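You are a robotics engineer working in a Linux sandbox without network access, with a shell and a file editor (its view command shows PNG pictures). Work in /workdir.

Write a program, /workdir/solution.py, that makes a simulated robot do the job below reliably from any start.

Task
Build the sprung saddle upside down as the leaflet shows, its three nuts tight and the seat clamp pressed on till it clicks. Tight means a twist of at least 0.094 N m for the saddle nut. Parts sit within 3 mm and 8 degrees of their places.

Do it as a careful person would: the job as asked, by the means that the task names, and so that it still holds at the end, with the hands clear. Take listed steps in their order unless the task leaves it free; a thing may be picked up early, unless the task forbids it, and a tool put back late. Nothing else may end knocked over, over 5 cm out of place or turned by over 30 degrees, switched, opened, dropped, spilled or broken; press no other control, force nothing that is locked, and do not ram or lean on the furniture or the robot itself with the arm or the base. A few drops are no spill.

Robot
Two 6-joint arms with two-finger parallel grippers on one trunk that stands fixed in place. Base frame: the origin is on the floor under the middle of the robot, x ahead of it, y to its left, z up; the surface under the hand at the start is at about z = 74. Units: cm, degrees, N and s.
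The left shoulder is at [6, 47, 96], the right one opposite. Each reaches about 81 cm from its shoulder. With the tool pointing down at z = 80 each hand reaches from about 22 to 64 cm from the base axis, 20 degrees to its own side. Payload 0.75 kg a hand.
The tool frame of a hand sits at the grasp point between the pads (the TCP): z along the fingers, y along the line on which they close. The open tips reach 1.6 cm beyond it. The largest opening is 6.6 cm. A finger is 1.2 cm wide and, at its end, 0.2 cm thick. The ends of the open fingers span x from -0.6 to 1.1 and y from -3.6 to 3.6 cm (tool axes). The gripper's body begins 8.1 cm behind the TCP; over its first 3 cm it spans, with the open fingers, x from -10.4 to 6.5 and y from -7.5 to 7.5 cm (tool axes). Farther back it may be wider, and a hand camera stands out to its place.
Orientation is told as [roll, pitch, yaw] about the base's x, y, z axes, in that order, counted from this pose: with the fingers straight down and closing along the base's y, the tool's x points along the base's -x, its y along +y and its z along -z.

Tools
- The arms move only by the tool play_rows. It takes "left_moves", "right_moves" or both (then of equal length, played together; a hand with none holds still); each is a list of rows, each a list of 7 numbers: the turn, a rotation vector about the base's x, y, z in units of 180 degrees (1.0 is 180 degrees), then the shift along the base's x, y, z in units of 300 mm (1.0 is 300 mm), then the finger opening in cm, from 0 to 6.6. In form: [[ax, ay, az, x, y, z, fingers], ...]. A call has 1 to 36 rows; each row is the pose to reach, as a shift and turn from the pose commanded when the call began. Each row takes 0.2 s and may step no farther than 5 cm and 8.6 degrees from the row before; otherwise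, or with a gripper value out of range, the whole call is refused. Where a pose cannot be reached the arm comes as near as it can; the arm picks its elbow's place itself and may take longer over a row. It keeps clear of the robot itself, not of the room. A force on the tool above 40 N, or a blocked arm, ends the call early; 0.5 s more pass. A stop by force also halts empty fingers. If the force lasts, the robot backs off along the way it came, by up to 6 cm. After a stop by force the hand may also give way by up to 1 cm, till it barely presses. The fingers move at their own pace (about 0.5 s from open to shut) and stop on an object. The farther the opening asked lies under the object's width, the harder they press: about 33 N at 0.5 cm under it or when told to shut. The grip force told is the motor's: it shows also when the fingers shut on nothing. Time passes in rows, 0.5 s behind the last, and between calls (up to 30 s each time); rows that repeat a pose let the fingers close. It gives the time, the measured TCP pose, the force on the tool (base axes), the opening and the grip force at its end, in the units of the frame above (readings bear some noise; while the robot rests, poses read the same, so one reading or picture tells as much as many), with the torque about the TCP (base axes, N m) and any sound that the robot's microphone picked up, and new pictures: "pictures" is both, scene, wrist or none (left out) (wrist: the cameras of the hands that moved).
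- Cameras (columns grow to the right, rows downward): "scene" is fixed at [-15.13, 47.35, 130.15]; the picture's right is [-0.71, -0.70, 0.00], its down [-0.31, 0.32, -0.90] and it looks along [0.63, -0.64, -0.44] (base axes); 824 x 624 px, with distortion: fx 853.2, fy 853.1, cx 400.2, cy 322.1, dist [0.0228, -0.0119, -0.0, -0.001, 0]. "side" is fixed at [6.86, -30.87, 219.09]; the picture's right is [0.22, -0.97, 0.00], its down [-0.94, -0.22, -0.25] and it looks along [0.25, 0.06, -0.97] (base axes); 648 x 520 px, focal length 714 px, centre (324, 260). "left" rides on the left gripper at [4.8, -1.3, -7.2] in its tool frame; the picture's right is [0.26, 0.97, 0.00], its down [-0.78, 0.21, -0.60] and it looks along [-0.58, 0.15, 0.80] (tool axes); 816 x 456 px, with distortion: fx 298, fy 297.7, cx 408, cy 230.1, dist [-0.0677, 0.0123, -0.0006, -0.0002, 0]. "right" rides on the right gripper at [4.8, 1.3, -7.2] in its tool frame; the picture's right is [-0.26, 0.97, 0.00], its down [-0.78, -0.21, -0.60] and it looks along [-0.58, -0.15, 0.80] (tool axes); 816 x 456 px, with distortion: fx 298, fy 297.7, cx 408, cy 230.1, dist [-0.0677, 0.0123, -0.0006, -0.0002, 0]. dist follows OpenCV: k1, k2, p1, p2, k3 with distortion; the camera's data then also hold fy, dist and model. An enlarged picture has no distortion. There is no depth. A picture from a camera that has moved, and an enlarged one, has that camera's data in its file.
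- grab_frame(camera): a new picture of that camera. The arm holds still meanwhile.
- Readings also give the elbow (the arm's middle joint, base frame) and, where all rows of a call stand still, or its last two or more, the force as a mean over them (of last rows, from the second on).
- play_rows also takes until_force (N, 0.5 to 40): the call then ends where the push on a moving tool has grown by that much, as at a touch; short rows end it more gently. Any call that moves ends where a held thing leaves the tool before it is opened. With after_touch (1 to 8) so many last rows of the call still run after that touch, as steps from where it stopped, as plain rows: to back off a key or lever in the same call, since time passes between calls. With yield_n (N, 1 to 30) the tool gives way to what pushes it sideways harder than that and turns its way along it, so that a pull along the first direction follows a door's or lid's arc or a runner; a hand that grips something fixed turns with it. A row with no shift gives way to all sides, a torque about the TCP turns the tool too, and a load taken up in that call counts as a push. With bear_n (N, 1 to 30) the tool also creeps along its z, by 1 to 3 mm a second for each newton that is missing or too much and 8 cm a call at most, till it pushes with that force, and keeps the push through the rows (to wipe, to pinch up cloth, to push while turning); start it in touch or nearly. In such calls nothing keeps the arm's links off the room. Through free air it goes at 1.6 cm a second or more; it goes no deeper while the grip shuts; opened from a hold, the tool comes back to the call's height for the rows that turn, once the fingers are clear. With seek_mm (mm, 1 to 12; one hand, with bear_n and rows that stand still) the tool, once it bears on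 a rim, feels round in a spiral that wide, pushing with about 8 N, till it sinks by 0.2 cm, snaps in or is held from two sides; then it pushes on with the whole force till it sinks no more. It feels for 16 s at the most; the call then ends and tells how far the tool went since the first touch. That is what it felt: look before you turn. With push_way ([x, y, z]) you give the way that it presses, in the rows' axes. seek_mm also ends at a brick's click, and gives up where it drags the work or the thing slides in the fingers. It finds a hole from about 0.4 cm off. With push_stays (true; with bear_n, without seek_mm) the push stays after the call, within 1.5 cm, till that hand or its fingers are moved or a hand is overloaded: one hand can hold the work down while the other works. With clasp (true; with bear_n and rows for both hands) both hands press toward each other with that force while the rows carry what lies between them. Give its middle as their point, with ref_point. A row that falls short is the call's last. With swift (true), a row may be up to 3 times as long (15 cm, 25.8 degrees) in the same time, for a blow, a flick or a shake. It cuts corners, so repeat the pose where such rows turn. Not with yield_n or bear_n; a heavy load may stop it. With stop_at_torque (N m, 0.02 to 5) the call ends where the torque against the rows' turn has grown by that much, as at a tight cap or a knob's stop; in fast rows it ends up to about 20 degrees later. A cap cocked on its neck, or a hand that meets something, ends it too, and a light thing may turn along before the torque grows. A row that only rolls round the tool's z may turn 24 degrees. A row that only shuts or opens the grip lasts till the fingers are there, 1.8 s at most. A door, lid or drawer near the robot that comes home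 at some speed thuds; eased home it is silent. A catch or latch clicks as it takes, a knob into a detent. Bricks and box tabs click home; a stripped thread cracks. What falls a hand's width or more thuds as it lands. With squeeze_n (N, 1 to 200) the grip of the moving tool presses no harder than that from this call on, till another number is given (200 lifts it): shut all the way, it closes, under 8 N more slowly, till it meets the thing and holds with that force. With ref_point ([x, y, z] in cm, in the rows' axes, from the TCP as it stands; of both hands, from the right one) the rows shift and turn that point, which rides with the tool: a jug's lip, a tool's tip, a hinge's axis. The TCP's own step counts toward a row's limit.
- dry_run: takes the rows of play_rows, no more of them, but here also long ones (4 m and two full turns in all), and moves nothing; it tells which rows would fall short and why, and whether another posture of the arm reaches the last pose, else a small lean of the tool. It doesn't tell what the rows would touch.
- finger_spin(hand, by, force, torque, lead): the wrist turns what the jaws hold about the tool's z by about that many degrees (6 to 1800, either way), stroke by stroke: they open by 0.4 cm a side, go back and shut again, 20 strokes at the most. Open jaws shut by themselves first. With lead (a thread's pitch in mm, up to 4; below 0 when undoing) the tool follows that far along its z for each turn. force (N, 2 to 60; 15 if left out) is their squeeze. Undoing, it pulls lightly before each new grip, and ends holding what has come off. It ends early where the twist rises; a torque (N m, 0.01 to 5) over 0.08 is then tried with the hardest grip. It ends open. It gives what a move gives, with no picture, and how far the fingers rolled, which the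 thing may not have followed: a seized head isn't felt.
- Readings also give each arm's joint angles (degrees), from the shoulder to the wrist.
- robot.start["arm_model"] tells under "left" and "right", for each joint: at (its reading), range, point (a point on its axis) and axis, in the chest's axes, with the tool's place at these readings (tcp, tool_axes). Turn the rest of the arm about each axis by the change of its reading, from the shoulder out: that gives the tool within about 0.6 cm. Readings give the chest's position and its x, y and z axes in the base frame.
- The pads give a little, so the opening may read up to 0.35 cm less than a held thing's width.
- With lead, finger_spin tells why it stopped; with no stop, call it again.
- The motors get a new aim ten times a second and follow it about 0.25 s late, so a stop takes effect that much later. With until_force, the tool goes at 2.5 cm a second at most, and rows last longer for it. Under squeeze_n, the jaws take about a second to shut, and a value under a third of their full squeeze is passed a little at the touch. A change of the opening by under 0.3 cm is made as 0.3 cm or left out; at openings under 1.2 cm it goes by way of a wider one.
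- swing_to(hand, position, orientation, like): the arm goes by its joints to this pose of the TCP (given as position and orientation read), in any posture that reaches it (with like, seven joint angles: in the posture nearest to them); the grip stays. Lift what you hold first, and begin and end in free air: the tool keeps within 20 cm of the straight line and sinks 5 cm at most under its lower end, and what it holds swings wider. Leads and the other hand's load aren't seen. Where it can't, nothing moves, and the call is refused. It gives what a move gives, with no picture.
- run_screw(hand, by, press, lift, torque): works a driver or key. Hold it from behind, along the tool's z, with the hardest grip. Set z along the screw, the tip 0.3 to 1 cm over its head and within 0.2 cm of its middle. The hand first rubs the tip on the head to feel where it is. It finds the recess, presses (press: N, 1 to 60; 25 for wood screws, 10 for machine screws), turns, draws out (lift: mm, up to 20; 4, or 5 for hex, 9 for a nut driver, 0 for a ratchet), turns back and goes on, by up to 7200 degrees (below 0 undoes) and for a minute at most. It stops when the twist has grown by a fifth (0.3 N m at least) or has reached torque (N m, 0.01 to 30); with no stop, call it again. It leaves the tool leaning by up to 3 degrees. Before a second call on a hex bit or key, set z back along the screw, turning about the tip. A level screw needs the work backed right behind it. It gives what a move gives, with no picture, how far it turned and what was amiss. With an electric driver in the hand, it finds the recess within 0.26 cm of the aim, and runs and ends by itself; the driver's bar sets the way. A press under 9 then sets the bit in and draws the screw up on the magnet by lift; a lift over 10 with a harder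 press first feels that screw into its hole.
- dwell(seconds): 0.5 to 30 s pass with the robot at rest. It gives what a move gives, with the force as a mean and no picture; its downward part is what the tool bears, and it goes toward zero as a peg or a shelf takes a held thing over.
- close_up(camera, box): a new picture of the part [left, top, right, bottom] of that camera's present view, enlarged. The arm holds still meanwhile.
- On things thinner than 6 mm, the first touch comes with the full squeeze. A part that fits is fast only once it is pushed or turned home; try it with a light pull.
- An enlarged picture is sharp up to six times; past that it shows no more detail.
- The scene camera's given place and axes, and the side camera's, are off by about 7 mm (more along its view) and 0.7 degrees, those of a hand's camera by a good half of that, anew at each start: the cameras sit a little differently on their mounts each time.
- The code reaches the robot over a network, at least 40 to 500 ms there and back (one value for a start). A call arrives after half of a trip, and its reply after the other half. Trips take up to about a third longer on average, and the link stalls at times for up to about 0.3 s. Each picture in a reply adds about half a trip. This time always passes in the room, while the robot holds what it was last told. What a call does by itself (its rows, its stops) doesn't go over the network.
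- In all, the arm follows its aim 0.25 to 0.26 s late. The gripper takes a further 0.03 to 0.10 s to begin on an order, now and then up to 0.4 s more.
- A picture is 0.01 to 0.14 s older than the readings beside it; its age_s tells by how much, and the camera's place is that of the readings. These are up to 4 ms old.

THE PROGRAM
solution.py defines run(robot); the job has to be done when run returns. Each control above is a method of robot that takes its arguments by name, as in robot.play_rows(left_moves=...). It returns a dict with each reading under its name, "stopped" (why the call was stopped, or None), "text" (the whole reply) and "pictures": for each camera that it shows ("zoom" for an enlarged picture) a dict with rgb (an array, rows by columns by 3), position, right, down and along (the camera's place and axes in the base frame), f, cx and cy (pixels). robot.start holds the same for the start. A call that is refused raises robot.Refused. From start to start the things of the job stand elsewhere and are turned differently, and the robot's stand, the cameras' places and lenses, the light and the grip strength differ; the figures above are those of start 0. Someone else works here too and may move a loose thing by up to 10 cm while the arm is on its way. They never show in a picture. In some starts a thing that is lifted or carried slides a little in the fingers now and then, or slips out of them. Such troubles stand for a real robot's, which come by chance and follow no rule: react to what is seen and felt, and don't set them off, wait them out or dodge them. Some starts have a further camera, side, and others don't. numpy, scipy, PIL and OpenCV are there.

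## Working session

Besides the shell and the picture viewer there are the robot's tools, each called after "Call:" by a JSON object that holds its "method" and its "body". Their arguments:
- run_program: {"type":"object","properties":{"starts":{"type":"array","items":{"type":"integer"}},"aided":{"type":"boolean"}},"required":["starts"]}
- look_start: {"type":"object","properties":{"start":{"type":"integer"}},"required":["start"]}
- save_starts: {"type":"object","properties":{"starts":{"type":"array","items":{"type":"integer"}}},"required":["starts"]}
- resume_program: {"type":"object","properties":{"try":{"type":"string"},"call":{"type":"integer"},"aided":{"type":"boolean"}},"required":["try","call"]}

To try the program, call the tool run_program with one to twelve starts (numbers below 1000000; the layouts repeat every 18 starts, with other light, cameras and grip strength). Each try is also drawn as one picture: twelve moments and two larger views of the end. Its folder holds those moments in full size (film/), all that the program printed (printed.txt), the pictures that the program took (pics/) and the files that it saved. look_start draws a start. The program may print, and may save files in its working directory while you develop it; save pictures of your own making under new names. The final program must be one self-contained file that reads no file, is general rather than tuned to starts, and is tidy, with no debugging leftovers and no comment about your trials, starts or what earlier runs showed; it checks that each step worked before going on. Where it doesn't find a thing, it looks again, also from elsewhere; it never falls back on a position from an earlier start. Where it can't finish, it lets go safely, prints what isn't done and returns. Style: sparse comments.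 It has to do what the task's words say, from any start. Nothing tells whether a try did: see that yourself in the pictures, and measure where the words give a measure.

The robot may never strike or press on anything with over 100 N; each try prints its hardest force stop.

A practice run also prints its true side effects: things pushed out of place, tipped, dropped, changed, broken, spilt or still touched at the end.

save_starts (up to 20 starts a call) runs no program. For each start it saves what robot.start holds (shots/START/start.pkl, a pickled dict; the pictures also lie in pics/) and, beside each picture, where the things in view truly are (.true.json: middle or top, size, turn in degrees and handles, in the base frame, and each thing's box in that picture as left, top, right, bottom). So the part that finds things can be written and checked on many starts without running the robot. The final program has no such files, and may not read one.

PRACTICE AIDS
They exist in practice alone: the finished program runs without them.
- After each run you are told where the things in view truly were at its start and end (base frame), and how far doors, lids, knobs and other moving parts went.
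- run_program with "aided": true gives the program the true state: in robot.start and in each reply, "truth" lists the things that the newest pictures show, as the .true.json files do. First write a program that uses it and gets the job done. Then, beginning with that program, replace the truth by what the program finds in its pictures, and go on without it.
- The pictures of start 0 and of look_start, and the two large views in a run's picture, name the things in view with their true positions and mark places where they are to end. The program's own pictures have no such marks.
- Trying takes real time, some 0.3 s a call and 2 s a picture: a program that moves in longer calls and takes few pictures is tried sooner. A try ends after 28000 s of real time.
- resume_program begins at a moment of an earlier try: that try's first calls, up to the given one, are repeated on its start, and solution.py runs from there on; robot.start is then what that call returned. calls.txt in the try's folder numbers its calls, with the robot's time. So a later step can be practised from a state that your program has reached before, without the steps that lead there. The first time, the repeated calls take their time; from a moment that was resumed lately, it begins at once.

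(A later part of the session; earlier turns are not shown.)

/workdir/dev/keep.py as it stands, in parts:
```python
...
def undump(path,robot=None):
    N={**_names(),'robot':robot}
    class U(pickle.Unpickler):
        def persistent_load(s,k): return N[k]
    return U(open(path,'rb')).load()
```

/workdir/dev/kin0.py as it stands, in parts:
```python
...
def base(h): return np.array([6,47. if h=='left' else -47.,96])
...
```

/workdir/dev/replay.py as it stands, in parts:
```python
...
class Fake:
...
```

```bash
cd /workdir; cat src/h_job.py
```

```text
# ---------------------------------------------------------------- looking, taking and putting

AREA = np.array([[-21.0, -44], [25, 48]])


class Worker:
    def __init__(self, robot):
        self.robot, self.site = robot, Site()
        self.left, self.right = self.arms = [Arm(robot, side) for side in ("left", "right")]
        self.working, self.eyes = None, []

    # -- getting about

    def relief(self, arm):
        return self.site.relief(arm.held, unseen=True)

    def park(self, arm):
        home = inverse(inv(arm.shoulder) @ pose((28, 48 * arm.sign, 106), DOWN))
        arm.follow(route(arm, self.relief(arm), home, arm.opening), learn=False)
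        self.working = None

    def engage(self, arm):
        """Gets the other arm out of this one's way."""
        if self.working not in (None, arm):
            self.park(self.working)
        self.working = arm

    def travel(self, arm, hand, opening=None):
        self.engage(arm)
        path = route(arm, self.relief(arm), arm.joints(hand), max(arm.opening, opening or 0))
        arm.follow(path, opening=opening, learn=False)

    def settle(self, arm, hand, points, across=0.05, height=0.15, tries=8):
        """Brings the hand to a pose, until the given points of it are within the tolerances."""
        points = np.atleast_2d(points)
        targets = carry(hand, points)
        for k in range(tries):
            miss = carry(arm.hand(), points) - targets
            level, off = k and abs(miss[:, 2].mean()) < height, norm(miss[:, :2], axis=1).max()
            if level and off < across:
                return
            if level and off < 0.25:
                arm.trim_wrist(points, targets)
            else:
                arm.glide(hand)
        arm.trim *= 0.5
        if norm(carry(arm.hand(), points) - targets, axis=1).max() > 0.35 + height:
            raise Trouble(f"the {arm.side} hand does not get to its place")

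    # -- finding things

    def find_board(self, arm):
        site = self.site
        if site.robot is not None:
            arm.base = site.robot @ arm.shoulder
        for x, y, yaw in ((28, 14, 0), (26, 28, 0), (30, -2, 0), (34, 10, 40), (34, 10, -40)):
            if site.robot is None:
                self.travel(arm, pose((x, y * arm.sign, 104)) @ spin(Z, yaw) @ pose(R=DOWN))
            else:
                self.look_round(arm, grid((-10, 0, 10), (-10, 0, 10, 20), [PLATE]), 106, 1, register=False)
            if arm.mount is arm.drawn_mount:
                arm.find_mount()
            view = arm.view()
            if site.find_board(arm, view):
                return view
        raise Trouble("the saddle is nowhere to be seen")

    def look_round(self, arm, spots, height, count, need=None, register=True):
        """Looks at the spots from so many new places; need tells how much each spot still wants looking at."""
        need = np.ones(len(spots)) if need is None else need
        hands, seen = outlooks(arm, self.relief(arm), spots, height)
        eyes, views = (hands @ arm.mount)[:, :3, 3], []
        for _ in range(count):
            worth = seen @ need / (1 + 0.05 * posture_cost(arm, hands) + 0.05 * norm(arm.joints(hands) - arm.q, axis=1))
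            for eye in self.eyes[-8:]:
                worth *= np.where(norm(eyes - eye, axis=1) < 5, 0.2, 1)
            if worth.any():
                k = worth.argmax()
                self.travel(arm, hands[k], WIDE)
                self.eyes.append(eyes[k])
                need *= 1 - 0.6 * seen[k]
                views += self.site.look(arm) if register else []
        return views

    def survey(self, arms, low, high, height, count):
        spots = grid(*(np.arange(a, b + 1, 4) for a, b in zip(low, high)), [76])
        need = np.ones(len(spots))
        return [view for arm in arms for view in self.look_round(arm, spots, height, count, need)]

    def take_stock(self):
        for arm in self.arms:
            arm.rebase()
        self.park(self.left)
        spots = grid(*(np.arange(a, b + 1, 4) for a, b in AREA.T), [76])
        views = []
        for arm in (self.right, self.left):
            views.append(self.find_board(arm))
            own = (spots[:, 1] - 5) * arm.sign > -4
            views += self.look_round(arm, spots[own], 103, 5)
        self.site.find_leaflet(views)
        self.site.find_parts(views, *AREA)

    def search(self):
        """Looks for what is missing: round where it was last seen, then everywhere from several heights."""
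        site, wide = self.site, [(self.arms[::-1] if self.working is self.right else self.arms, *AREA, height, 5) for height in (100, 106)]
        near = []
        for _, place in site.mistaken[-1:]:
            low, high = (np.clip(place[:2] + reach, *AREA) for reach in (-13, 13))
            arms = sorted(self.arms, key=lambda arm: norm(arm.base[:3, 3] - place) - 8 * (arm is self.working))
            near = [(arms[:1], low, high, 99, 4)]
        for arms, low, high, height, count in near + wide:
            if site.leaflet is None or any(map(site.missing, KINDS)):
                views = self.survey(arms, low, high, height, count)
                if site.leaflet is None:
                    site.find_leaflet(views)
                site.find_parts(views, low, high)
        for kind in filter(site.missing, KINDS):
            raise Trouble(f"a {kind.name} is nowhere to be seen")

    def lose(self, part, why):
        self.site.lose(part)
        raise Trouble(f"the {part.kind.name} {why}")

    # -- measuring from close by

    def sight(self, arm, part):
        """Measures a loose part."""
        whole, close = self.site.look(arm, part, 2.5)
        believed = part.T

        def fit_from(T):
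            part.T = T
            self.site.refit(part, [whole], (3, 3, 10), (0.6, 0.6, 0.15))
            rest = at_rest(part)
            part.T, tilt = rest, 2 if rest is part.T else 0.3
            return self.site.refit(part, [close], (tilt, tilt, 5), (0.2, 0.2, 0.1), (10, 6, 4, 3)), part.T

        tries = [fit_from(believed)]
        if tries[0][0] < 0.5:
            turned = [nudged(believed, np.r_[yaw * DEG * Z, 0 * Z], part.place) for yaw in range(-24, 25, 6)]
            steps = np.arange(-1.5, 1.6, 0.1)
            found = best_places([Scan(close, 6)], part.kind.shape, turned, grid(steps, steps, [0]), 80)
            tries += [fit_from(T) for _, T in found[:3]]
        score, part.T = max(tries, key=lambda entry: entry[0])
        if score < 0.28:
            part.T = believed
            self.lose(part, "is not where it was")
        return score

    def feel_grip(self, arm):
        """Measures how the held part sits between the fingers."""
        part, kind = arm.held, arm.held.kind
        if not arm.has(kind):
            raise Trouble(f"the {kind.name} has slipped")
        whole, close = views = self.site.look(arm, part, 1.5)
        hand = arm.hand()
        axes, pad = hand[:3, :3], carry(hand, kind.pad)
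        whole.screens = close.screens = close.fingers + self.site.nest[1:]

        def fit_from(T, reaches=(8, 5, 3, 3)):
            T = shifted(T, -carry(inv(hand) @ T, kind.spot)[1] * axes[:, 1])
            fit = Fit([(close, [(kind.shape, T)])], pad, stiffness((2, 6, 2), (0.2, 0.04, 0.2), axes), reaches)
            beyond = carry(inv(hand) @ fit.move @ T, kind.spot)[2] - TIP - 0.35
            return fit.score - (kind is not FRAME) * max(beyond, 0), fit.move @ T

        def climb(T):
            top = max((fit_from(T), fit_from(T, (20, 12, 7, 4, 3))), key=score_of)
            for _ in range(4):
                steps = 0.1 * np.array([X, -X, Z, -Z, 2 * unit(kind.pad - arm.mount[:3, 3]), 2 * unit(arm.mount[:3, 3] - kind.pad)])
                new = max((fit_from(shifted(top[1], axes @ step)) for step in steps), key=score_of)
                if new[0] < top[0] + 0.015:
                    break
                top = new
            return top

        tries = [climb(part.T)]
        if tries[0][0] < 0.6:
            pitched = [nudged(part.T, np.r_[axes[:, 1] * pitch * DEG, 0 * Z], pad) for pitch in range(-54, 55, 6)]
            slides = grid(np.arange(-1.2, 1.3, 0.08), [0], np.arange(-0.8, 1.3, 0.08)) @ axes.T
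            tries += [climb(T) for _, T in best_places([Scan(close, 5)], kind.shape, pitched, slides, 80)[:3]]
        score, part.T = max(tries, key=lambda entry: entry[0] + 0.03 * (entry is tries[0]))
        if score < 0.2:
            raise Trouble(f"it cannot be seen how the {kind.name} sits in the fingers")
        self.score = score
        arm.grip = inv(hand) @ part.T
        return views

    # -- taking and putting

    def pick(self, arm, part, hand, grip):
        kind, expected = part.kind, part.place
        self.travel(arm, shifted(hand, 3.5 * Z), kind.gap)
        self.sight(arm, part)
        if norm(part.place - expected) > 0.6:
            raise Trouble(f"the {kind.name} has moved")
        hand = nearest(part.T @ kind.turns @ grip, hand)
        room = hand_room(self.site.relief(part), hand, kind.gap, 0)[0] if kind.sink else 1
        self.settle(arm, shifted(hand, 1.2 * Z), kind.pad, 0.2, 0.4)
        if room > kind.sink:
            self.settle(arm, shifted(hand, -kind.sink * Z), kind.pad, 0.07)
        else:
            self.settle(arm, shifted(hand, 0.2 * Z), kind.pad, 0.07)
            arm.glide(shifted(hand, -kind.sink * Z), learn=False)
        arm.set_fingers(0.0, squeeze_n=kind.squeeze)
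        arm.play([arm.aim] * 3)
        if not arm.has(kind):
            raise Trouble(f"the fingers missed the {kind.name}")
        arm.held, arm.grip = part, inv(arm.hand()) @ part.T
        arm.grip[1, 3] -= carry(arm.grip, kind.spot)[1]
        arm.glide(shifted(arm.hand(), 3 * Z), learn=False)
        self.feel_grip(arm)

    def aligned(self, arm, hand, T):
        """The hand pose next to the given one that puts the held part at T."""
        kind = arm.held.kind
        if kind.sides <= 2:
            return nearest(T @ kind.turns @ inv(arm.grip), hand)
        R = (hand @ arm.grip)[:3, :3]
        return pose(T[:3, 3], swing(R[:, 2], T[:3, 2] * np.sign(R[:, 2] @ T[:3, 2])) @ R) @ inv(arm.grip)

    def hand_for(self, arm, stand, slant=0):
        """The best hand pose that brings the held part to the stand, or None. It may stay tilted by the slant."""
        kind, pad = arm.held.kind, pose(arm.held.kind.pad)
        hands = stand.T @ stand.turns @ inv(arm.grip) @ pad @ spin(Y, slant) @ inv(pad)
        under = carry(stand.T, kind.corners)[:, 2].min() - carry(hands[0] @ arm.grip, kind.corners)[:, 2].min()
        hands = shifted(hands, (max(under, 0) if slant else 0) * Z)
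        hands = np.vstack([shifted(hands, rise * Z) for rise in (0, 0.2, 0.45)])
        costs = hand_costs(arm, self.site.relief(arm.held), hands, kind.gap, stand.rise, 0.15)
        costs += np.repeat([0, 1.5, 4], len(stand.turns))
        return next((hands[k] for k in np.argsort(costs)[:12] if costs[k] < np.inf and arm.clears_robot(hands[k])), None)

    def let_go(self, arm, rise):
        part, arm.held = arm.held, None
        part.T = arm.hand() @ arm.grip
        arm.set_fingers(part.kind.gap)
        arm.glide(shifted(arm.hand(), rise * Z), learn=False)

    def set_down(self, arm, stand=None):
        """Puts the held part down at the stand, or else wherever it can be taken up well."""
        part, kind = arm.held, arm.held.kind
        hand = stand and self.hand_for(arm, stand)
        if hand is None:
            stands = sorted(relay_stands(self.arms, self.site.relief(part), kind), key=lambda stand: stand.costs.min())
            hands = (self.hand_for(arm, stand, slant) for slant in (0, 15, -15, 30, -30, 50, -50) for stand in stands)
            hand = next((hand for hand in hands if hand is not None), None)
        if hand is None:
            raise Trouble(f"there is no place to put the {kind.name} down")
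        T = hand @ arm.grip
        self.travel(arm, shifted(hand, 2.5 * Z))
        self.feel_grip(arm)
        hand = self.aligned(arm, hand, T)
        self.settle(arm, shifted(hand, 0.8 * Z), arm.grip[:3, 3], 0.4, 0.4)
        self.settle(arm, hand, arm.grip[:3, 3], 0.3, 0.12, tries=4)
        self.let_go(arm, 3.5)
        part.T = at_rest(part, 55 if kind.leans else 10, 1.5)
        self.sight(arm, part)

    def take(self, kind, goal):
        """Picks up a part of the kind, and tells the arm and the next stand on the way to the goal."""
        parts = [part for part in self.site.parts if part.kind is kind and not part.fitted]
        sources = [Stand(self.arms, self.site.relief(part), kind, part.T, kind.turns) for part in parts]
        relays = []
        for _ in range(60):
            cost, n, k, grip, stand = first_leg(sources, goal, relays)
            if not relays and not cost < min(source.costs.min() for source in sources) + goal.costs.min() + 6:
                relays = relay_stands(self.arms, self.site.relief(), kind)
                cost, n, k, grip, stand = first_leg(sources, goal, relays)
            if cost == np.inf:
                break
            arm, source = self.arms[k], sources[n]
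            self.engage(arm)
            ways = [(s, s.costs[k, grip].argmin()) for s in (source, stand)]
            barred = [(s, way) for s, way in ways if not arm.clears_robot(s.hands[grip, way])]
            for s, way in barred:
                s.costs[k, grip, way] = np.inf
            if not barred:
                self.pick(arm, parts[n], source.hands[grip, ways[0][1]], kind.grips[grip])
                return arm, stand
        raise Trouble(f"there is no way to bring a {kind.name}")

    def recover(self):
        """After a trouble: notes a lost part, and lifts the hand clear."""
        arm = self.working
        if arm is None:
            return
        if arm.held:
            arm.held.T = arm.hand() @ arm.grip
        if arm.held and not arm.has(arm.held.kind):
            self.site.lose(arm.held)
            arm.held = None
        if not arm.held:
            arm.set_fingers(min(arm.opening + 1.0, WIDE))
        relief = self.relief(arm)
        room = relief.room(arm.held.skin, 0.4) if arm.held else hand_room(relief, arm.hand(), arm.opening, 0.4)[0]
        arm.trim[:] = 0
        arm.glide(shifted(arm.hand(), np.clip(1.5 - room, 0.3, 10) * Z), learn=False)
        arm.rebase()


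def nearest(hands, hand):
    return hands[norm(hands[:, :3, :3] - hand[:3, :3], axis=(1, 2)).argmin()]
```

```bash
cd /workdir; cat src/i_steps.py; cat dev/dbg.py dev/lib.py dev/r2.py dev/keep.py dev/lg.sh dev/aid.py
```

```text
# ---------------------------------------------------------------- the steps

class Job(Worker):
    def persist(self, action, tries):
        for attempt in range(tries):
            try:
                if attempt:
                    self.recover()
                return action(attempt)
            except (Trouble, self.robot.Refused) as trouble:
                print(trouble)
                last = trouble
        raise Trouble(last)

    def install(self, seat):
        part = self.persist(lambda attempt: self.mount(seat, regrip=attempt % 4 == 3), 12)
        self.persist(lambda attempt: self.check_seat(part, seat, attempt), 3)
        if seat.kind is NUT:
            self.persist(lambda attempt: self.tighten(part, seat), 4)

    def bring(self, seat, regrip):
        """Takes a part, by way of other places if need be, and carries it to over its seat."""
        kind, arm = seat.kind, self.working
        if regrip and arm and arm.held:
            self.set_down(arm)
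        for _ in range(5):
            self.search()
            T = shifted(self.site.saddle @ seat.T, max(kind.release, 0) * Z)
            goal = stand = Stand(self.arms, self.site.relief(arm and arm.held), kind, T, seat.turns, seat.drop + 1,
                                 12 if kind is CLAMP else 30)
            if arm and arm.held:
                self.feel_grip(arm)
            else:
                arm, stand = self.take(kind, goal)
            hand = self.hand_for(arm, goal) if stand is goal else None
            if hand is not None:
                self.travel(arm, shifted(hand, (seat.drop + 1.7) * Z))
                return arm
            self.set_down(arm, None if stand is goal else stand)
        raise Trouble(f"the {kind.name} could not be brought")

    def aim_at(self, arm, seat):
        """The hand pose that would put the held part on its seat, and the part's holes in the hand's frame."""
        site, views = self.site, self.feel_grip(arm)
        host = site.saddle
        if seat.kind is CLAMP:
            frame = next(part for part in site.parts if part.kind is FRAME)
            site.refit(frame, views, (0.2, 0.2, 0.5), (0.1, 0.1, 0.02), (10, 6, 4, 3))
            host = frame.T @ inv(FRAME_SEAT.T)
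        hand = self.aligned(arm, arm.hand(), host @ seat.T)
        return hand, carry(inv(hand) @ host, seat.holes)

    def lower(self, arm, hand, holes, height):
        for push in (0, 0.2):
            arm.glide(shifted(hand, (height - push) * Z), 2.5, learn=False)
            if miss(arm, hand, holes)[1] < height + 0.25:
                break

    def mount(self, seat, regrip):
        """Slips a part over its studs or rails, takes it down and lets it go."""
        kind, arm = seat.kind, self.bring(seat, regrip)
        for over, across in ((0.6, 0.15), (0.2, 0.06)):
            hand, holes = self.aim_at(arm, seat)
            self.settle(arm, shifted(hand, (seat.drop + over) * Z), holes, across, tries=6)
        for depth, radius in ((0.42, 0.1), (0.55, 0.2)):
            arm.wriggle(shifted(hand, (seat.drop - depth) * Z), holes.mean(0), radius)
            if miss(arm, hand, holes)[1] < seat.drop - 0.3:
                break
        hand, holes = self.aim_at(arm, seat)
        aside, over = miss(arm, hand, holes)
        if aside > 0.3 or over > seat.drop - 0.22:
            raise Trouble(f"the {kind.name} did not go on")
        if over > kind.release + 0.25 and kind is not NUT:
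            for height in [h for h in (seat.drop - 2.5, seat.drop - 5) if h > kind.release + 0.5] + [kind.release]:
                self.lower(arm, hand, holes, height)
        part = arm.held
        if kind is CLAMP:
            self.snap(arm, seat)
        part.fitted = True
        try:
            self.let_go(arm, np.clip(seat.drop + 1, 2, 4))
        except Trouble as trouble:
            print(trouble)
        part.T = pose(carry(self.site.saddle, seat.T[:3, 3]), part.T[:3, :3] if kind is NUT else self.site.saddle[:3, :3])
        return part

    def check_seat(self, part, seat, attempt):
        arm, site = self.working, self.site
        if attempt:
            self.look_round(arm, part.place[None], 100, 1, register=False)
        views = site.look(arm, part, 3)
        seen = Part(part.kind, part.T)
        site.parts.remove(part)
        score = site.refit(seen, views[1:], (3, 3, 6), (0.1, 0.1, 0.3))
        site.parts.append(part)
        if score < 0.3 or abs(seen.place[2] - part.place[2]) > 0.25:
            raise Trouble(f"the {seat.name} is not seen in its place")

    def snap(self, arm, seat):
        """Presses the held clamp until it is heard to click."""
        for newtons in range(18, 50, 4):
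            arm.press(newtons)
            clicked = any(sound in str(arm.reply.get("heard")) for sound in ("snap", "click"))
            if clicked or arm.reply[arm.side + "_ft_force"][2] > 34:
                break
        arm.play([*np.linspace(arm.aim, arm.lead(arm.q, 0), 4)[1:]])
        if not clicked:
            raise Trouble("the seat clamp did not click")

    def find_nut(self, arm, nut):
        """Measures a nut on its stud, and tells by how many degrees it is behind its believed turn."""
        site = self.site
        (whole, close), tries = site.look(arm, nut, 2.4), []
        believed = nut.T
        for behind in (0, 20, 40):
            nut.T = pose(nut.place) @ spin(Z, behind) @ pose(R=believed[:3, :3])
            site.refit(nut, [whole], (0.5, 0.5, 10), (0.15, 0.15, 0.1), (6, 3))
            tries.append((site.refit(nut, [close], (0.5, 0.5, 10), 0.1, (14, 8, 5, 3)), nut.T))
            nut.T = believed
        score, T = max(tries, key=lambda entry: entry[0])
        if score < 0.25:
            raise Trouble("the nut is not seen on its stud")
        nut.T = pose(T[:3, 3]) @ spin(Z, yaw_of(T))
        return (yaw_of(T) - yaw_of(believed) + 10) % 60 - 10

    def tighten(self, nut, seat):
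        """Screws a nut down stroke by stroke, until it stands under a twist well over the one asked for."""
        lean, frame, arm = min(((*spanner_pose(arm, nut.place), arm) for arm in self.arms), key=score_of)
        if frame is None:
            raise Trouble("the nut is out of reach")
        span = 300 if lean <= 4 else 120 if lean <= 14 else 60
        seated, drags, stiff, wanted = seat.T[2, 3] - NUT_TRAVEL, [0.03], False, 1.6 * TIGHT

        def grip():
            """The roll that puts the fingers on two flats for the next stroke or trial, and the hand's pose."""
            first = -35 if stiff else -span / 2 - 15
            roll = (yaw_of(frame) - yaw_of(nut.T) - first) % 60 + first
            height = max(nut.place[2] - 0.25, seated - 0.12 + 0.5 * np.sin(lean * DEG))
            stud = carry(self.site.saddle, seat.T[:3, 3])
            place = stud[:2] + np.clip((nut.place - stud)[:2], -0.05, 0.05)
            return roll, pose((*place, height)) @ frame @ spin(Z, roll) @ pose(-NUT.pad)

        self.travel(arm, shifted(grip()[1], 2 * Z), 2.3)
        for _ in range(20 + 3600 // span):
            if self.find_nut(arm, nut) > 15 and not stiff and nut.place[2] < seated + 0.2:
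                stiff = True
                arm.roll((arm.joints(grip()[1]) - arm.q)[5] / DEG)
                continue
            roll, hand = grip()
            self.settle(arm, hand, NUT.pad, 0.1, 0.12, tries=4)
            arm.set_fingers(0.0, squeeze_n=200 if stiff else 14)
            if not arm.has(NUT):
                raise Trouble("the fingers missed the nut")
            start, twist, centre = arm.q[5], 0.0, carry(arm.hand(), NUT.pad)
            if stiff:
                twist = self.try_twist(arm, centre, wanted + np.median(drags)) - np.median(drags)
                stiff = twist > 0.6 * TIGHT
            else:
                stiff = self.stroke(arm, span / 2 - roll, centre)
                drags += [] if stiff else [arm.twist()]
            turned = (arm.q[5] - start) / DEG
            arm.set_fingers(2.3)
            arm.glide(shifted(arm.hand(), 0.9 * Z), learn=False)
            sunk = np.clip(nut.place[2] - seated, 0, PITCH * abs(turned) / 360)
            nut.T = shifted(nut.T @ spin(Z, -turned), -sunk * Z)
            if twist > wanted:
                self.find_nut(arm, nut)
                if nut.place[2] < seated + 0.15:
                    print(f"{seat.name}: tightened with {twist:.2f} N m")
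                    return
            wanted = max(wanted - 0.015 * (twist > TIGHT), 1.25 * TIGHT)
            arm.roll((arm.joints(grip()[1]) - arm.q)[5] / DEG)
        raise Trouble("the nut does not get tight")

    @staticmethod
    def stroke(arm, degrees, centre):
        """Tells whether a rising twist ended it."""
        try:
            arm.screw(degrees, centre, stop_at_torque=0.08)
        except Stopped:
            return True
        return False

    @staticmethod
    def try_twist(arm, centre, enough):
        """Turns on in small steps, and tells the highest twist that held through two of them."""
        twists = [0.0]
        while len(twists) < 12 and np.mean(twists[-2:]) < enough and arm.has(NUT):
            arm.roll(2, rest=3)
            twists.append(arm.twist())
        print(np.round(twists, 2))
        return np.convolve(twists, [0.5, 0.5]).max()

    def finish(self):
        arm = self.working
        if arm and arm.held:
            self.persist(lambda attempt: arm.held and self.set_down(arm), 3)
        if arm:
            self.persist(lambda attempt: self.park(arm), 3)


def miss(arm, hand, holes):
    """How far the holes are beside, and over, where they would be with the hand at that pose."""
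    off = carry(arm.hand(), holes) - carry(hand, holes)
    return norm(off[:, :2], axis=1).max(), off[:, 2].max()


def yaw_of(T):
    return np.arctan2(-T[0, 1], T[1, 1]) / DEG


def run(robot):
    job, left = Job(robot), list(SEATS)
    try:
        job.take_stock()
        while left:
            job.install(left[0])
            print("done:", left.pop(0).name)
    except (Trouble, robot.Refused) as trouble:
        print(f"gave up ({trouble}); not done:", ", ".join(seat.name for seat in left))
    try:
        job.finish()
    except Trouble as trouble:
        print(f"the hand could not be cleared ({trouble})")
import lib, traceback, io, time
from lib import *
from rec import Rec
G=vars(lib); LOGF=open('log.txt','w'); NOW=[None]; JOB=[None]; _print=print
def say(*a): _print(f'[{NOW[0].n if NOW[0] else 0} {NOW[0].t if NOW[0] else 0:.0f}s]',*a,file=LOGF,flush=True)
G['print']=lambda *a: say('>>',*a)
def snap(view,things,tag,cols=((0,255,0),(255,0,255),(0,255,255))):
    im=view.rgb.copy()
    for t,c in zip(things,cols):
        if t: im=draw(view,t,im,c)
    os.makedirs('dbg',exist_ok=True); cv2.putText(im,tag,(5,im.shape[0]-8),0,.6,(255,255,0),2)
    cv2.imwrite(f'dbg/{NOW[0].n:04d}_{tag.split()[0]}.jpg',im[:,:,::-1],[cv2.IMWRITE_JPEG_QUALITY,85])
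def wrap(robot,n=0): NOW[0]=Rec(robot); NOW[0].n=n; return NOW[0]
def hook(cls,name,before=None,after=None):
    f=getattr(cls,name); static=isinstance(cls.__dict__.get(name),staticmethod)
    def g(*a,**k):
        if before: before(*a,**k)
        r=f(*a,**k)
        if after: after(r,*a,**k)
        return r
    setattr(cls,name,staticmethod(g) if static else g)
TN={'cushion':'spring cushion','spring':'coil spring','spacer':'nose spacer','washer':'saddle washer','nut':'saddle nut','rail frame':'rail frame','seat clamp':'seat clamp'}
SEEN={}
def off(part):
    T=NOW[0].truth
    if not T: return ''
    B=[t for t in T if t['name']=='saddle board']
    if B: SEEN['B']=np.array(B[0]['centre'])*[1,1,0]
    c=[t for t in T if t['name']==TN[part.kind.name]]
    if not c or 'B' not in SEEN: return 'true ?'
    t=min(c,key=lambda t:norm(np.array(t['centre'])-SEEN['B']-part.place))
    return f"err {part.place-np.array(t['centre'])+SEEN['B']} yaw {t.get('yaw')} tilt {t.get('tilt')}"
def tilt(T): return round(min(angle(T[:3,2],Z),angle(T[:3,2],-Z)),1)
def desc(p): return f'{p.kind.name} {p.place} yaw {yaw_of(p.T):.0f} tilt {tilt(p.T)} {off(p)}'
LAST={}
def _reg(tag,fit,s,arm,view):
    say('      reg',arm.side,tag,round(fit.score,2),fit.count,(fit.twist[:3]/DEG).round(2),(fit.twist[3:]*10).round(1),'chi',round(fit.twist@fit.prior@fit.twist,1))
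    if fit.score<=.33 and fit.count>80: say('      reg FAILED',tag); snap(view,[s.nest],'regfail')
hook(Site,'register',after=lambda r,s,arm,view: _reg('board',r,s,arm,view))
hook(Site,'track_saddle',after=lambda r,s,arm,views: _reg('saddle',r,s,arm,views[0]))
FOLLOW=open('follow.pkl','wb'); _follow=Arm.follow
def follow(s,path,*a,**k):
    q0,trim=s.q,s.trim.copy(); _follow(s,path,*a,**k); pickle.dump((NOW[0].n,s.side,q0,np.atleast_2d(path),trim,s.q,sys._getframe(1).f_code.co_name),FOLLOW); FOLLOW.flush()
Arm.follow=follow
hook(Arm,'wriggle',after=lambda r,arm,T,point,radius: say('     wriggled',radius,(10*(carry(arm.hand(),point)-carry(T,point))).round(1)))
hook(Site,'refit',after=lambda r,s,part,views,*a,**k: LAST.update(score=r,views=views,part=part))
_Fit=Fit.__init__
def _fit(s,*a,**k): _Fit(s,*a,**k); LAST['fit']=s
Fit.__init__=_fit
def tryhook(cls,name,fin):
    f=getattr(cls,name)
    def g(*a,**k):
        try: r=f(*a,**k)
        except Trouble: fin(None,*a,**k); raise
        fin(r,*a,**k); return r
    setattr(cls,name,g)
def _sight(r,s,arm,part): say('   sight',round(r or LAST['score'],2),desc(part)); snap(LAST['views'][0],[[part.thing]],f"sight {part.kind.name} {LAST['score']:.2f}")
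tryhook(Worker,'sight',_sight)
def _feel(r,s,arm):
    p=arm.held; say('   grip',r and round(s.score,2),'open',arm.opening,'at',carry(arm.grip,p.kind.spot),desc(p))
    if r: snap(r[1],[[p.thing]],f"grip {p.kind.name} {LAST['fit'].score:.2f}")
tryhook(Worker,'feel_grip',_feel)
def _seat(r,s,part,seat,attempt): say('   seat',round(LAST['score'],2),desc(LAST['part']),'saddle',s.site.saddle[:2,3],round(yaw_of(s.site.saddle),2)); snap(LAST['views'][0],[[LAST['part'].thing]],f"seat {part.kind.name} {LAST['score']:.2f}")
tryhook(Job,'check_seat',_seat)
def _nut(r,s,arm,nut): say('   nut',round(LAST['score'],2),'behind',r and round(r,1),desc(nut)); snap(LAST['views'][0],[[nut.thing]],f"nut {LAST['score']:.2f}")
tryhook(Job,'find_nut',_nut)
hook(Job,'stroke',after=lambda r,arm,d,c: say('   stroke',round(d),'stopped' if r else '','twist',round(arm.twist(),3),'open',arm.opening))
hook(Job,'try_twist',after=lambda r,arm,*a: say('   trial',round(r,3),'open',arm.opening))
hook(Worker,'pick',lambda s,arm,part,hand,grip: say('  pick',arm.side,desc(part),'lean',round(angle(hand[:3,2],-Z)),'q',(arm.joints(hand)/DEG).round()))
hook(Worker,'set_down',lambda s,arm,stand=None: say('  set_down',arm.side,stand and (stand.T[:3,3],tilt(stand.T))))
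hook(Worker,'recover',lambda s: say('  recover'))
hook(Worker,'survey',lambda s,arms,*a: say('  survey',[x.side for x in arms],*a))
def _settle(r,s,arm,hand,points,*a,**k): say('     settled',NOW[0].n-LAST['n0'],((carry(arm.hand(),np.atleast_2d(points))-carry(hand,np.atleast_2d(points)))*10).round(1).tolist())
hook(Worker,'settle',lambda *a,**k: LAST.update(n0=NOW[0].n),_settle)
hook(Job,'lower',after=lambda r,s,arm,hand,holes,h: say('     lowered to',round(h,2),np.round(miss(arm,hand,holes),2),arm.reply[arm.side+'_ft_force']))
hook(Arm,'press',after=lambda r,arm,n: say('     press',n,arm.reply[arm.side+'_ft_force'],arm.reply.get('heard'),arm.hand()[:3,3]))
def _parts0(s,views,low,high):
    LAST['t0']=time.process_time(); LAST['had']=list(s.parts); dump((views,low,high,s),f'views_{NOW[0].n}.pkl')
def _parts(r,s,views,low,high):
    say('  find_parts cpu',round(time.process_time()-LAST['t0'],1),'missing',[k.name for k in KINDS if s.missing(k)],'leaflet',None if s.leaflet is None else (s.leaflet[:2,3],round(yaw_of(s.leaflet))))
    for p in s.parts:
        if p not in LAST['had']: say('     found',desc(p))
hook(Site,'find_parts',_parts0,_parts)
from keep import dump,undump
def _install(job,seat):
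    JOB[0]=job; k=SEATS.index(seat); job.robot.dwell(seconds=.5); dump(job,f'ck_{k}.pkl',job.robot); say('CHECKPOINT',k,seat.name,'cpu',round(time.process_time()))
hook(Job,'install',_install)
def guarded(f):
    try: f()
    except Exception: say(traceback.format_exc()); _print(traceback.format_exc()[-600:])
    say('END cpu',round(time.process_time()))
    _print(''.join(l for l in open('log.txt') if '>>' in l and 'done: ' not in l and '>> [' not in l or 'not done' in l)[-900:])
def whole(robot,upto=99):
    G['SEATS']=SEATS[:upto]; guarded(lambda: lib.run(wrap(robot)))
def resume(robot,run,k,upto=99):
    n=int([l for l in open(f'/workdir/runs/{run}/log.txt') if f'CHECKPOINT {k} ' in l][0][1:].split()[0])
    R=wrap(robot,n); job=undump(f'/workdir/runs/{run}/ck_{k}.pkl',R)
    for a in job.arms: a.read(robot.start)
    job.take_stock=lambda:None; G['Job']=lambda robot:job; G['SEATS']=SEATS[k:upto]
    guarded(lambda: lib.run(R))
import glob,os,json,pickle,sys
os.environ.setdefault('OPENBLAS_NUM_THREADS','1')
for _f in sorted(glob.glob('/workdir/src/*.py')): exec(compile(open(_f).read(),_f,'exec'))
sys.path.insert(0,'/workdir/dev')
from vw import load,sheet
np.set_printoptions(precision=2,suppress=True,linewidth=200)
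def draw(v,things,im=None,col=(0,255,0),k=1):
    if im is None:
        im=v.rgb.copy() if k==1 else cv2.resize(v.rgb,None,fx=k,fy=k,interpolation=cv2.INTER_CUBIC)
    P,T,W=v.outline(things)
    for p in v.pixel(P): cv2.circle(im,tuple(int(round(16*((a+.5)*k-.5))) for a in p),12,col,-1,cv2.LINE_AA,4)
    return im
def top(v,z,x0,x1,y0,y1,res,T=None):
    xs=np.arange(x1,x0,-res); ys=np.arange(y1,y0,-res)
    G=np.stack([*np.meshgrid(xs,ys,indexing='ij'),np.full((len(xs),len(ys)),z)],-1)
    if T is not None: G=carry(T,G)
    g=v.pixel(G).astype(np.float32)
    return cv2.remap(v.rgb,g[...,0],g[...,1],cv2.INTER_CUBIC)
def pic(run,n,cam):
    b=f'/workdir/runs/{run}/pics/{n:03d}_{cam}'; p=json.load(open(b+'.json')); p['rgb']=cv2.imread(b+'.png')[:,:,::-1].copy(); return p
# replay of the registration chain
from replay import *
from keep import *
import time
for run in sys.argv[1:]:
    R=Fake(run); L=[l for l in open(f'/workdir/runs/{run}/log.txt') if 'CHECKPOINT' in l]; ns=[int(l[1:].split()[0]) for l in L]
    job=undump(f'/workdir/runs/{run}/ck_0.pkl',R); site=job.site; rows=[]; B=None; t=time.process_time()
    for i in range(ns[0]+1,len(R.H)):
        name,kw,r,f=R.H[i]; R.i=i
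        if i in ns:
            old=undump(f'/workdir/runs/{run}/ck_{ns.index(i)}.pkl',R).site
            for p in old.parts: p.T=site.saddle@inv(old.saddle)@p.T if p.fitted else p.T
            site.parts=old.parts
        if name in('play_rows','swing_to'):
            for a in job.arms: q=a.q; a.read(r); a.forget(norm((a.q-q)*[1,1,1,1,1,.3]))
        if name=='grab_frame':
            a=job.arms[kw['camera']=='right']; v=[a.view()]; f1=site.register(a,v[0])
            if R.H[i+1][0]=='close_up': R.i=i+1; v.append(a.view([0]))
            f2=site.track_saddle(a,v); T={t['name']:t for t in r.get('truth') or []}; e=[np.nan]*3
            if 'saddle top' in T and 'saddle board' in T:
                d=np.subtract(T['saddle top']['centre'],T['saddle board']['centre']); e=[*(carry(site.saddle,[-.4,1,0])-d)[:2],yaw_of(site.saddle)-T['saddle top']['yaw']+T['saddle board']['yaw']]
            rows.append([i,f1.score,f1.count,f1.twist@f1.prior@f1.twist,f2.score,f2.count,f2.twist@f2.prior@f2.twist,*e])
    A=np.array(rows); print(run,len(A),'cpu',round(time.process_time()-t)); 
    print(' pct 2,10,50,90,98\n',np.nanpercentile(A[:,1:],[2,10,50,90,98],axis=0)); print(A[(A[:,1]<.35)|(A[:,4]<.35)&(A[:,5]>100)|(A[:,3]>25)|(A[:,6]>25)][:14])
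import lib,pickle,cv2,numpy as np
def _names():
    N={k:v for k,v in vars(lib).items() if isinstance(v,(lib.Shape,lib.Kind))}
    N.update({'shape '+k.name:k.shape for k in lib.KINDS}); N.update({f'finger{s}':f for s,f in lib.FINGERS.items()}); return N
def _view(d):
    v=lib.View.__new__(lib.View); v.__dict__.update(d); v.rgb=cv2.imdecode(d['rgb'],1)
    v.tone=np.sqrt(cv2.GaussianBlur(v.rgb.astype(np.float32),(0,0),0.7)+8)*20; return v
def dump(x,path,robot=None):
    ids={id(v):k for k,v in _names().items()}
    if robot is not None: ids[id(robot)]='robot'
    class P(pickle.Pickler):
        def persistent_id(s,o): return ids.get(id(o))
        def reducer_override(s,o):
            if isinstance(o,lib.View): return _view,({**{k:v for k,v in o.__dict__.items() if k!='tone'},'rgb':cv2.imencode('.png',o.rgb)[1]},)
            return NotImplemented
    with open(path,'wb') as f: P(f).dump(x)
def undump(path,robot=None):
    N={**_names(),'robot':robot}
    class U(pickle.Unpickler):
        def persistent_load(s,k): return N[k]
    return U(open(path,'rb')).load()
#!/bin/bash
# run lo hi [extra grep -v pattern]
awk -v lo=$2 -v hi=$3 '{n=substr($1,2)+0; if(n>=lo&&n<=hi)print}' /workdir/runs/$1/log.txt | grep -Ev "${4:- reg [lr]}" | sed -E 's/ +/ /g; s/\[ /[/g; s/ \]/]/g; s/np.float64//g' | cut -c1-${W:-170}
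from lib import *
NAMED={'spring cushion':CUSHION,'coil spring':SPRING,'nose spacer':SPACER,'saddle washer':WASHER,'saddle nut':NUT,'rail frame':FRAME,'seat clamp':CLAMP}
def truth(n):
    S={}
    for f in glob.glob(f'/workdir/shots/{n%18}/pics/*.true.json'):
        for t in json.load(open(f))['things']: S[tuple(t['centre'])]=t
    return list(S.values())
def layout(start):
    p=np.array(start['left_position']+start['right_position'])
    return int(np.argmin([norm(p-np.array(s['left_position']+s['right_position'])) for s in (pickle.load(open(f'/workdir/shots/{n}/start.pkl','rb')) for n in range(18))]))
def true_parts(n):
    S=truth(n); B=np.array([t for t in S if t['name']=='saddle board'][0]['centre'])*[1,1,0]; out=[]; leaf=None
    for t in S:
        c=np.array(t['centre'])-B; k=NAMED.get(t['name'])
        if t['name']=='saddle leaflet': leaf=pose(c*[1,1,0])@spin(Z,t['yaw']+90)
        if not k: continue
        if k is FRAME: Ts=[pose(c)@spin(Z,t['yaw']+90)@spin(Y,t['tilt']*np.cos(a))@spin(X,t['tilt']*np.sin(a))@pose((8,0,.9)) for a in(0,.4,-.4)]
        elif k is CLAMP: Ts=[pose(c)@spin(Z,t['yaw']+a)@spin(Y,t['tilt']) for a in(90,-90)]
        elif k is NUT: Ts=[pose(c)]
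        else: Ts=[pose(c)@spin(Z,t['yaw']+a)@spin(Y,t['tilt']) for a in((0,90,180,270) if t['tilt'] else (0,))]
        out.append((k,Ts))
    return out,leaf,B
```

```bash
cd /workdir; cat dev/replay.py dev/rec.py; grep -n CHECKPOINT runs/020_start2/log.txt; timeout 500 python dev/r2.py 020_start2; sed -n 78,90p runs/020_start2/calls.txt | cut -c1-200
```

```text
from lib import *
from rec import calls
def getpic(f):
    p=json.load(open(f[:-4]+'.json')); p['rgb']=cv2.imread(f)[:,:,::-1].copy(); return p
def history(run):
    """calls with their pictures"""
    C=calls(run); F=sorted(f for f in glob.glob(f'/workdir/runs/{run}/pics/*.png') if not os.path.basename(f).startswith('000')); k=0; out=[]
    for name,kw,r in C:
        f=None
        if name in('grab_frame','close_up'): f=F[k]; k+=1
        out.append((name,kw,r,f))
    return out
class Fake:
    def __init__(s,run): s.H=history(run); s.start=s.H[0][2]; s.i=0
    def reply(s):
        name,kw,r,f=s.H[s.i]; return dict(r,pictures={kw['camera'] if name=='grab_frame' else 'zoom':getpic(f)})
    def grab_frame(s,camera): return s.reply()
    def close_up(s,camera,box): return s.reply()
import pickle,time
class Rec:
    """dev only: logs every call"""
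    def __init__(s,robot):
        s._r=robot; s.start=robot.start; s.Refused=robot.Refused; s._f=open('calls.pkl','wb'); s.n=0; s.t=0; s.truth=robot.start.get('truth')
        pickle.dump(('start',{},{k:v for k,v in robot.start.items() if k!='pictures'}),s._f)
    def __getattr__(s,name):
        f=getattr(s._r,name)
        def g(**k):
            r=f(**k); s.n+=1; s.t=r.get('t',s.t); s.truth=r.get('truth') or s.truth
            pickle.dump((name,k,{a:b for a,b in r.items() if a!='pictures'}),s._f); s._f.flush(); return r
        return g
def calls(run):
    f=open(f'/workdir/runs/{run}/calls.pkl','rb'); out=[]
    while True:
        try: out.append(pickle.load(f))
        except EOFError: return out
26:[37 83s] CHECKPOINT 0 cushion on the right stud cpu 23
49:[79 143s] CHECKPOINT 1 cushion on the left stud cpu 24
72:[119 199s] CHECKPOINT 2 spring on the right stud cpu 25
109:[181 277s] CHECKPOINT 3 spring on the left stud cpu 26
132:[214 319s] CHECKPOINT 4 spacer on the nose stud cpu 27
154:[253 371s] CHECKPOINT 5 rail frame cpu 28
175:[290 414s] CHECKPOINT 6 washer on the right stud cpu 29
210:[355 521s] CHECKPOINT 7 washer on the left stud cpu 31
256:[436 614s] CHECKPOINT 8 nut on the left stud cpu 33
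343:[626 887s] CHECKPOINT 9 nut on the right stud cpu 37
425:[793 1129s] CHECKPOINT 10 nut on the nose stud cpu 41
020_start2 137 cpu 23
 pct 2,10,50,90,98
 [[  0.01  54.44   0.     0.     0.     0.    -0.78  -0.15  -1.78]
 [  0.03  98.6    0.     0.01  58.     0.01  -0.68  -0.06  -0.86]
 [  0.58 165.     0.17   0.47 226.     0.18  -0.02   0.01  -0.28]
 [  0.88 258.4    1.37   0.7  503.4    1.96   0.12   0.1    0.93]
 [  0.91 331.56   2.45   0.74 713.64   4.5    0.83   0.19   1.3 ]]
[[ 84.     0.12 298.     0.43   0.06 527.     0.18  -0.07   0.07   0.29]
 [ 92.     0.03  93.     0.03   0.01 200.     0.01  -0.07   0.07   0.29]
 [ 96.     0.04 108.     0.04   0.01 207.     0.01  -0.07   0.07   0.29]
 [103.     0.04 107.     0.01   0.01 202.     0.    -0.07   0.07   0.29]
 [110.     0.04 106.     0.04   0.01 202.     0.    -0.17  -0.03   0.29]
 [153.     0.03 225.     0.02   0.22 640.     6.24  -0.05  -0.01  -0.56]
 [160.     0.03 170.     0.01   0.04 345.     0.33  -0.05  -0.01  -0.56]
 [164.     0.05 166.     0.01   0.03 328.     0.01  -0.05  -0.01  -0.56]
 [167.     0.08  99.     0.04   0.28 484.     3.27  -0.05  -0.01  -0.56]
 [172.     0.12 104.     0.01   0.29 491.     3.52  -0.05  -0.01  -0.56]
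 [186.     0.1  146.     0.65   0.22 179.     1.02   0.02  -0.     0.77]
 [193.     0.05 135.     0.08   0.05 403.     0.34   0.02  -0.     0.77]
 [197.     0.02 124.     0.     0.05 395.     0.17   0.02  -0.     0.77]
 [201.     0.06 116.     0.09   0.04 383.     0.1    0.02  -0.     0.77]]
78 141.6 s close_up
79 143.0 s dwell
80 147.5 s play_rows
81 147.7 s dry_run
82 147.8 s dry_run
83 153.1 s play_rows
84 153.2 s grab_frame
85 153.5 s close_up
86 155.7 s play_rows
87 157.3 s play_rows
88 158.8 s play_rows
89 160.9 s play_rows
90 162.1 s play_rows
```

```bash
cd /workdir; cat > /tmp/t.py <<'E'
import sys; sys.path.insert(0,'/workdir/dev')
from replay import *
from keep import *
run='020_start2'
R=Fake(run)
for i in range(30,115):
    n,kw,r,f=R.H[i]
    if f: print(i,n,kw.get('camera'),os.path.basename(f))
job=undump(f'/workdir/runs/{run}/ck_0.pkl',R)
for a in job.arms: print(a.side,a.base[:3,3],a.offset/DEG,np.sqrt(np.diag(a.doubt)))
job=undump(f'/workdir/runs/{run}/ck_1.pkl',R)
for a in job.arms: print(a.side,a.base[:3,3],a.offset/DEG,np.sqrt(np.diag(a.doubt)))
job=undump(f'/workdir/runs/{run}/ck_2.pkl',R)
for a in job.arms: print(a.side,a.base[:3,3],a.offset/DEG,np.sqrt(np.diag(a.doubt)))
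E
python /tmp/t.py; dev/lg.sh 020_start2 0 100 xxx | head -70
```

```text
30 grab_frame left 038_left.png
32 grab_frame left 041_left.png
34 grab_frame left 043_left.png
36 grab_frame left 046_left.png
42 grab_frame right 055_right.png
43 close_up right 056_zoom.png
51 grab_frame right 066_right.png
52 close_up right 067_zoom.png
55 grab_frame right 070_right.png
56 close_up right 071_zoom.png
59 grab_frame right 075_right.png
60 close_up right 076_zoom.png
70 grab_frame right 088_right.png
71 close_up right 089_zoom.png
77 grab_frame right 096_right.png
78 close_up right 097_zoom.png
84 grab_frame left 1000_right.png
85 close_up left 1001_zoom.png
92 grab_frame left 1012_right.png
93 close_up left 1013_zoom.png
96 grab_frame left 1019_right.png
97 close_up left 1020_zoom.png
103 grab_frame left 1026_right.png
104 close_up left 1027_zoom.png
110 grab_frame left 1034_right.png
111 close_up left 1035_zoom.png
left [-38.86  58.96  96.07] [ 0.02  0.22  0.26  0.17 -1.27  1.76] [0.01 0.   0.   0.   0.   0.01 0.   0.   0.   0.   0.   0.   0.   0.   0.01 0.13 0.1  0.2  0.   0.   0.01 0.1  0.09 0.13]
right [-38.65 -34.76  95.94] [-0.07 -0.04 -0.1  -2.76 -0.7   0.92] [0.01 0.   0.   0.   0.   0.01 0.   0.   0.   0.   0.   0.   0.   0.   0.01 0.07 0.09 0.14 0.   0.   0.01 0.05 0.03 0.09]
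left [-38.86  58.96  96.07] [ 0.02  0.22  0.26  0.17 -1.27  1.76] [0.01 0.   0.   0.   0.   0.01 0.   0.   0.   0.   0.   0.   0.   0.   0.01 0.13 0.1  0.2  0.   0.   0.01 0.1  0.09 0.13]
right [-38.68 -34.72  95.86] [-0.07 -0.13 -0.2  -2.76 -0.58  0.87] [0.01 0.   0.   0.   0.   0.01 0.   0.   0.   0.   0.   0.   0.   0.   0.01 0.06 0.05 0.09 0.   0.   0.01 0.02 0.02 0.04]
left [-38.91  58.92  95.93] [ 0.02  0.13  0.23  0.28 -1.24  1.67] [0.01 0.   0.   0.   0.   0.01 0.   0.   0.   0.   0.   0.   0.   0.   0.01 0.06 0.06 0.09 0.   0.   0.01 0.03 0.02 0.05]
right [-38.68 -34.72  95.86] [-0.07 -0.13 -0.2  -2.76 -0.58  0.87] [0.01 0.   0.   0.   0.   0.01 0.   0.   0.   0.   0.   0.   0.   0.   0.01 0.06 0.05 0.09 0.   0.   0.01 0.02 0.02 0.04]
[9 11s] reg right 0.74 1415 [0.73 2.89 7.92] [20.9 -9.6 -5.3] chi 2.6
[11 16s] reg right 0.75 630 [-0.65 0.04 0.1] [3.1 2. 0.6] chi 0.5
[13 19s] reg right 0.77 802 [-0.11 -0.03 0.02] [-0.1 -0.1 0.1] chi 0.4
[15 22s] reg right 0.79 400 [0.1 -0.11 -0.05] [0. 0. -0.1] chi 0.8
[17 28s] reg right 0.76 1148 [-0.3 -0.01 -0.01] [-0.3 1. -0.5] chi 3.2
[19 32s] reg right 0.69 865 [0.09 -0. -0.06] [0.6 -0.1 0.2] chi 1.4
[26 47s] reg left 0.71 1436 [-0.51 1.35 0.23] [2.4 1.1 1.2] chi 0.2
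[28 52s] reg left 0.74 869 [0.11 -0.31 -0.14] [4.9 -2.1 -0.6] chi 1.5
[30 55s] reg left 0.67 965 [-0.07 0.05 -0.04] [0.2 -0. -0.1] chi 0.5
[32 58s] reg left 0.7 1094 [0.05 0.03 0.02] [-0. -0.1 0.3] chi 1.2
[34 61s] reg left 0.76 540 [0.15 0. -0.05] [-0.1 0.9 -0.3] chi 1.0
[36 64s] reg left 0.77 1073 [-0.03 0.03 0.03] [-0.4 -0.3 0.2] chi 0.8
[36 64s] find_parts cpu 14.2 missing [] leaflet (array([29.48, -0.45]), -6)
[36 64s] found rail frame [4.8 -28.61 75.] yaw 100 tilt 6.9 err [-0. -0.01 0.1] yaw 10.0 tilt 7
[36 64s] found cushion [4.11 18.93 75.27] yaw 0 tilt 1.8 err [0.01 0.03 -0.03] yaw 32.0 tilt 0
[36 64s] found cushion [3.26 37.65 74.44] yaw -0 tilt 1.1 err [-0.04 0.05 0.04] yaw -10.0 tilt 0
[36 64s] found spring [11.22 20.73 77.42] yaw 0 tilt 0.5 err [0.02 0.03 0.02] yaw -90.0 tilt 0
[36 64s] found spacer [-13.83 19.33 76.45] yaw -0 tilt 1.0 err [-0.03 0.03 0.05] yaw 20.0 tilt 0
[36 64s] found washer [-3.51 23.53 75.84] yaw 0 tilt 2.5 err [-0.01 0.03 0.04] yaw -90.0 tilt 0
[36 64s] found washer [-3.51 29.02 75.84] yaw 0 tilt 0.9 err [-0.01 0.02 0.04] yaw -90.0 tilt 0
[36 64s] found spring [4.82 31.47 77.44] yaw 0 tilt 0.9 err [0.02 0.07 0.04] yaw 103.0 tilt 0
[36 64s] found seat clamp [-13.85 -17.06 76.37] yaw -141 tilt 75.0 err [0.05 0.04 -0.03] yaw -51.0 tilt 73
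[36 64s] found nut [-10.64 23.53 76.1] yaw 0 tilt 21.3 err [-0.14 0.03 0.1] yaw -90.0 tilt 0
[36 64s] found nut [-10.51 29.02 76.07] yaw 0 tilt 2.0 err [-0.01 0.02 0.07] yaw -90.0 tilt 0
[36 64s] found nut [-10.53 18. 76.1] yaw 61 tilt 8.1 err [-0.03 -0. 0.1] yaw -90.0 tilt 0
[37 83s] CHECKPOINT 0 cushion on the right stud cpu 23
[40 89s] pick right cushion [4.11 18.93 75.27] yaw 0 tilt 1.8 err [0.01 0.03 -0.03] yaw 32.0 tilt 0 lean 33 q [51. 63. 48. -3. 37. 10.]
[42 95s] reg right 0.7 150 [-0.06 0.1 0.03] [-0.5 -0.3 -0.5] chi 0.8
[43 95s] sight 0.59 cushion [4.12 18.96 75.26] yaw 0 tilt 0.2 err [0.02 0.06 -0.04] yaw 32.0 tilt 0
[44 98s] settled 1 [[-0.9, 1.1, 0.5]]
[47 103s] settled 3 [[-0.3, -0.1, 0.6]]
[51 108s] reg right 0.69 140 [-0.04 0.01 0.03] [-0.2 -0.1 0.] chi 0.7
[52 108s] grip 0.69 open 3.81 at [0.64 -0.03 1.83] cushion [4.16 18.95 77.98] yaw 1 tilt 0.2 err [0.16 0.15 -0.02] yaw 33.0 tilt 0
[55 113s] reg right 0.82 405 [0.03 0.04 0.01] [-0.1 0.1 -0.1] chi 0.2
[56 113s] grip 0.77 open 3.81 at [0.71 -0.03 1.88] cushion [7.14 -4.87 88.39] yaw -60 tilt 1.9 err [0.14 -0.07 -0.01] yaw -28.0 tilt 2
[58 116s] settled 2 [[0.1, -0.4, 0.3]]
[59 116s] reg right 0.81 399 [0.01 -0. 0.03] [0. 0.2 0.] chi 0.3
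[60 116s] grip 0.79 open 3.81 at [0.71 -0.03 1.88] cushion [7.15 -4.87 87.12] yaw -60 tilt 0.2 err [0.15 -0.07 -0.08] yaw -28.0 tilt 0
[68 129s] settled 8 [[-0.0, 0.3, 1.6]]
[69 130s] lowered to 6.8 [0.14 7.] [-1.1, -1.8, -1.6]
[70 130s] reg right 0.78 406 [-0.01 0.02 0.03] [-0.1 -0.1 -0.2] chi 0.6
[71 130s] grip 0.77 open 3.81 at [0.71 -0.03 1.88] cushion [7.26 -4.84 85.92] yaw -60 tilt 0.3 err [0.16 -0.04 0.02] yaw -28.0 tilt 0
[72 133s] lowered to 5.1 [0.08 5.14] [-0.4, -2.1, -2.0]
[73 136s] lowered to 2.6 [0.05 2.61] [-2.1, -4.0, -0.6]
[74 138s] lowered to 0.5 [0.09 0.43] [1.5, 2.3, -0.7]
[77 141s] reg right 0.49 469 [0.03 -0.03 -0.05] [0.2 -0.1 0.3] chi 0.8
[78 141s] seat 0.82 cushion [6.85 -4.82 78.89] yaw -1 tilt 0.4 err [-0.05 0.08 -0.01] yaw -28.0 tilt 0 saddle [-0.3 0.07] -0.66
[78 141s] >> done: cushion on the right stud
[79 143s] CHECKPOINT 1 cushion on the left stud cpu 24
[82 148s] pick left cushion [3.26 37.65 74.44] yaw -0 tilt 1.1 err [-0.04 0.05 0.04] yaw -10.0 tilt 0 lean 34 q [-14. 52. 73. -31. 77. 133.]
[84 153s] reg left 0.7 337 [0. -0.01 -0.09] [-0.2 -0. 0.7] chi 1.1
[85 153s] sight 0.56 cushion [3.24 37.58 74.38] yaw -0 tilt 0.2 err [-0.06 -0.02 -0.02] yaw -10.0 tilt 0
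[86 156s] settled 1 [[-0.3, -0.4, -0.2]]
[88 159s] settled 2 [[-0.2, -0.0, 0.2]]
[92 164s] reg left 0.73 277 [0.02 0.05 0.03] [0.1 0.1 0.] chi 0.4
[93 164s] grip 0.71 open 3.81 at [0.63 0.06 1.81] cushion [3.28 37.5 77.42] yaw -0 tilt 0.6 err [-0.02 -0.1 -0.08] yaw -11.0 tilt 0
[96 170s] reg left 0.68 618 [0.16 0.2 -0.12] [-0.1 0.3 -0.5] chi 2.0
[97 170s] grip 0.77 open 3.81 at [0.65 0.06 1.82] cushion [7.02 6.74 88.7] yaw 89 tilt 0.4 err [0.12 -0.06 -0.1] yaw 79.0 tilt 0
```

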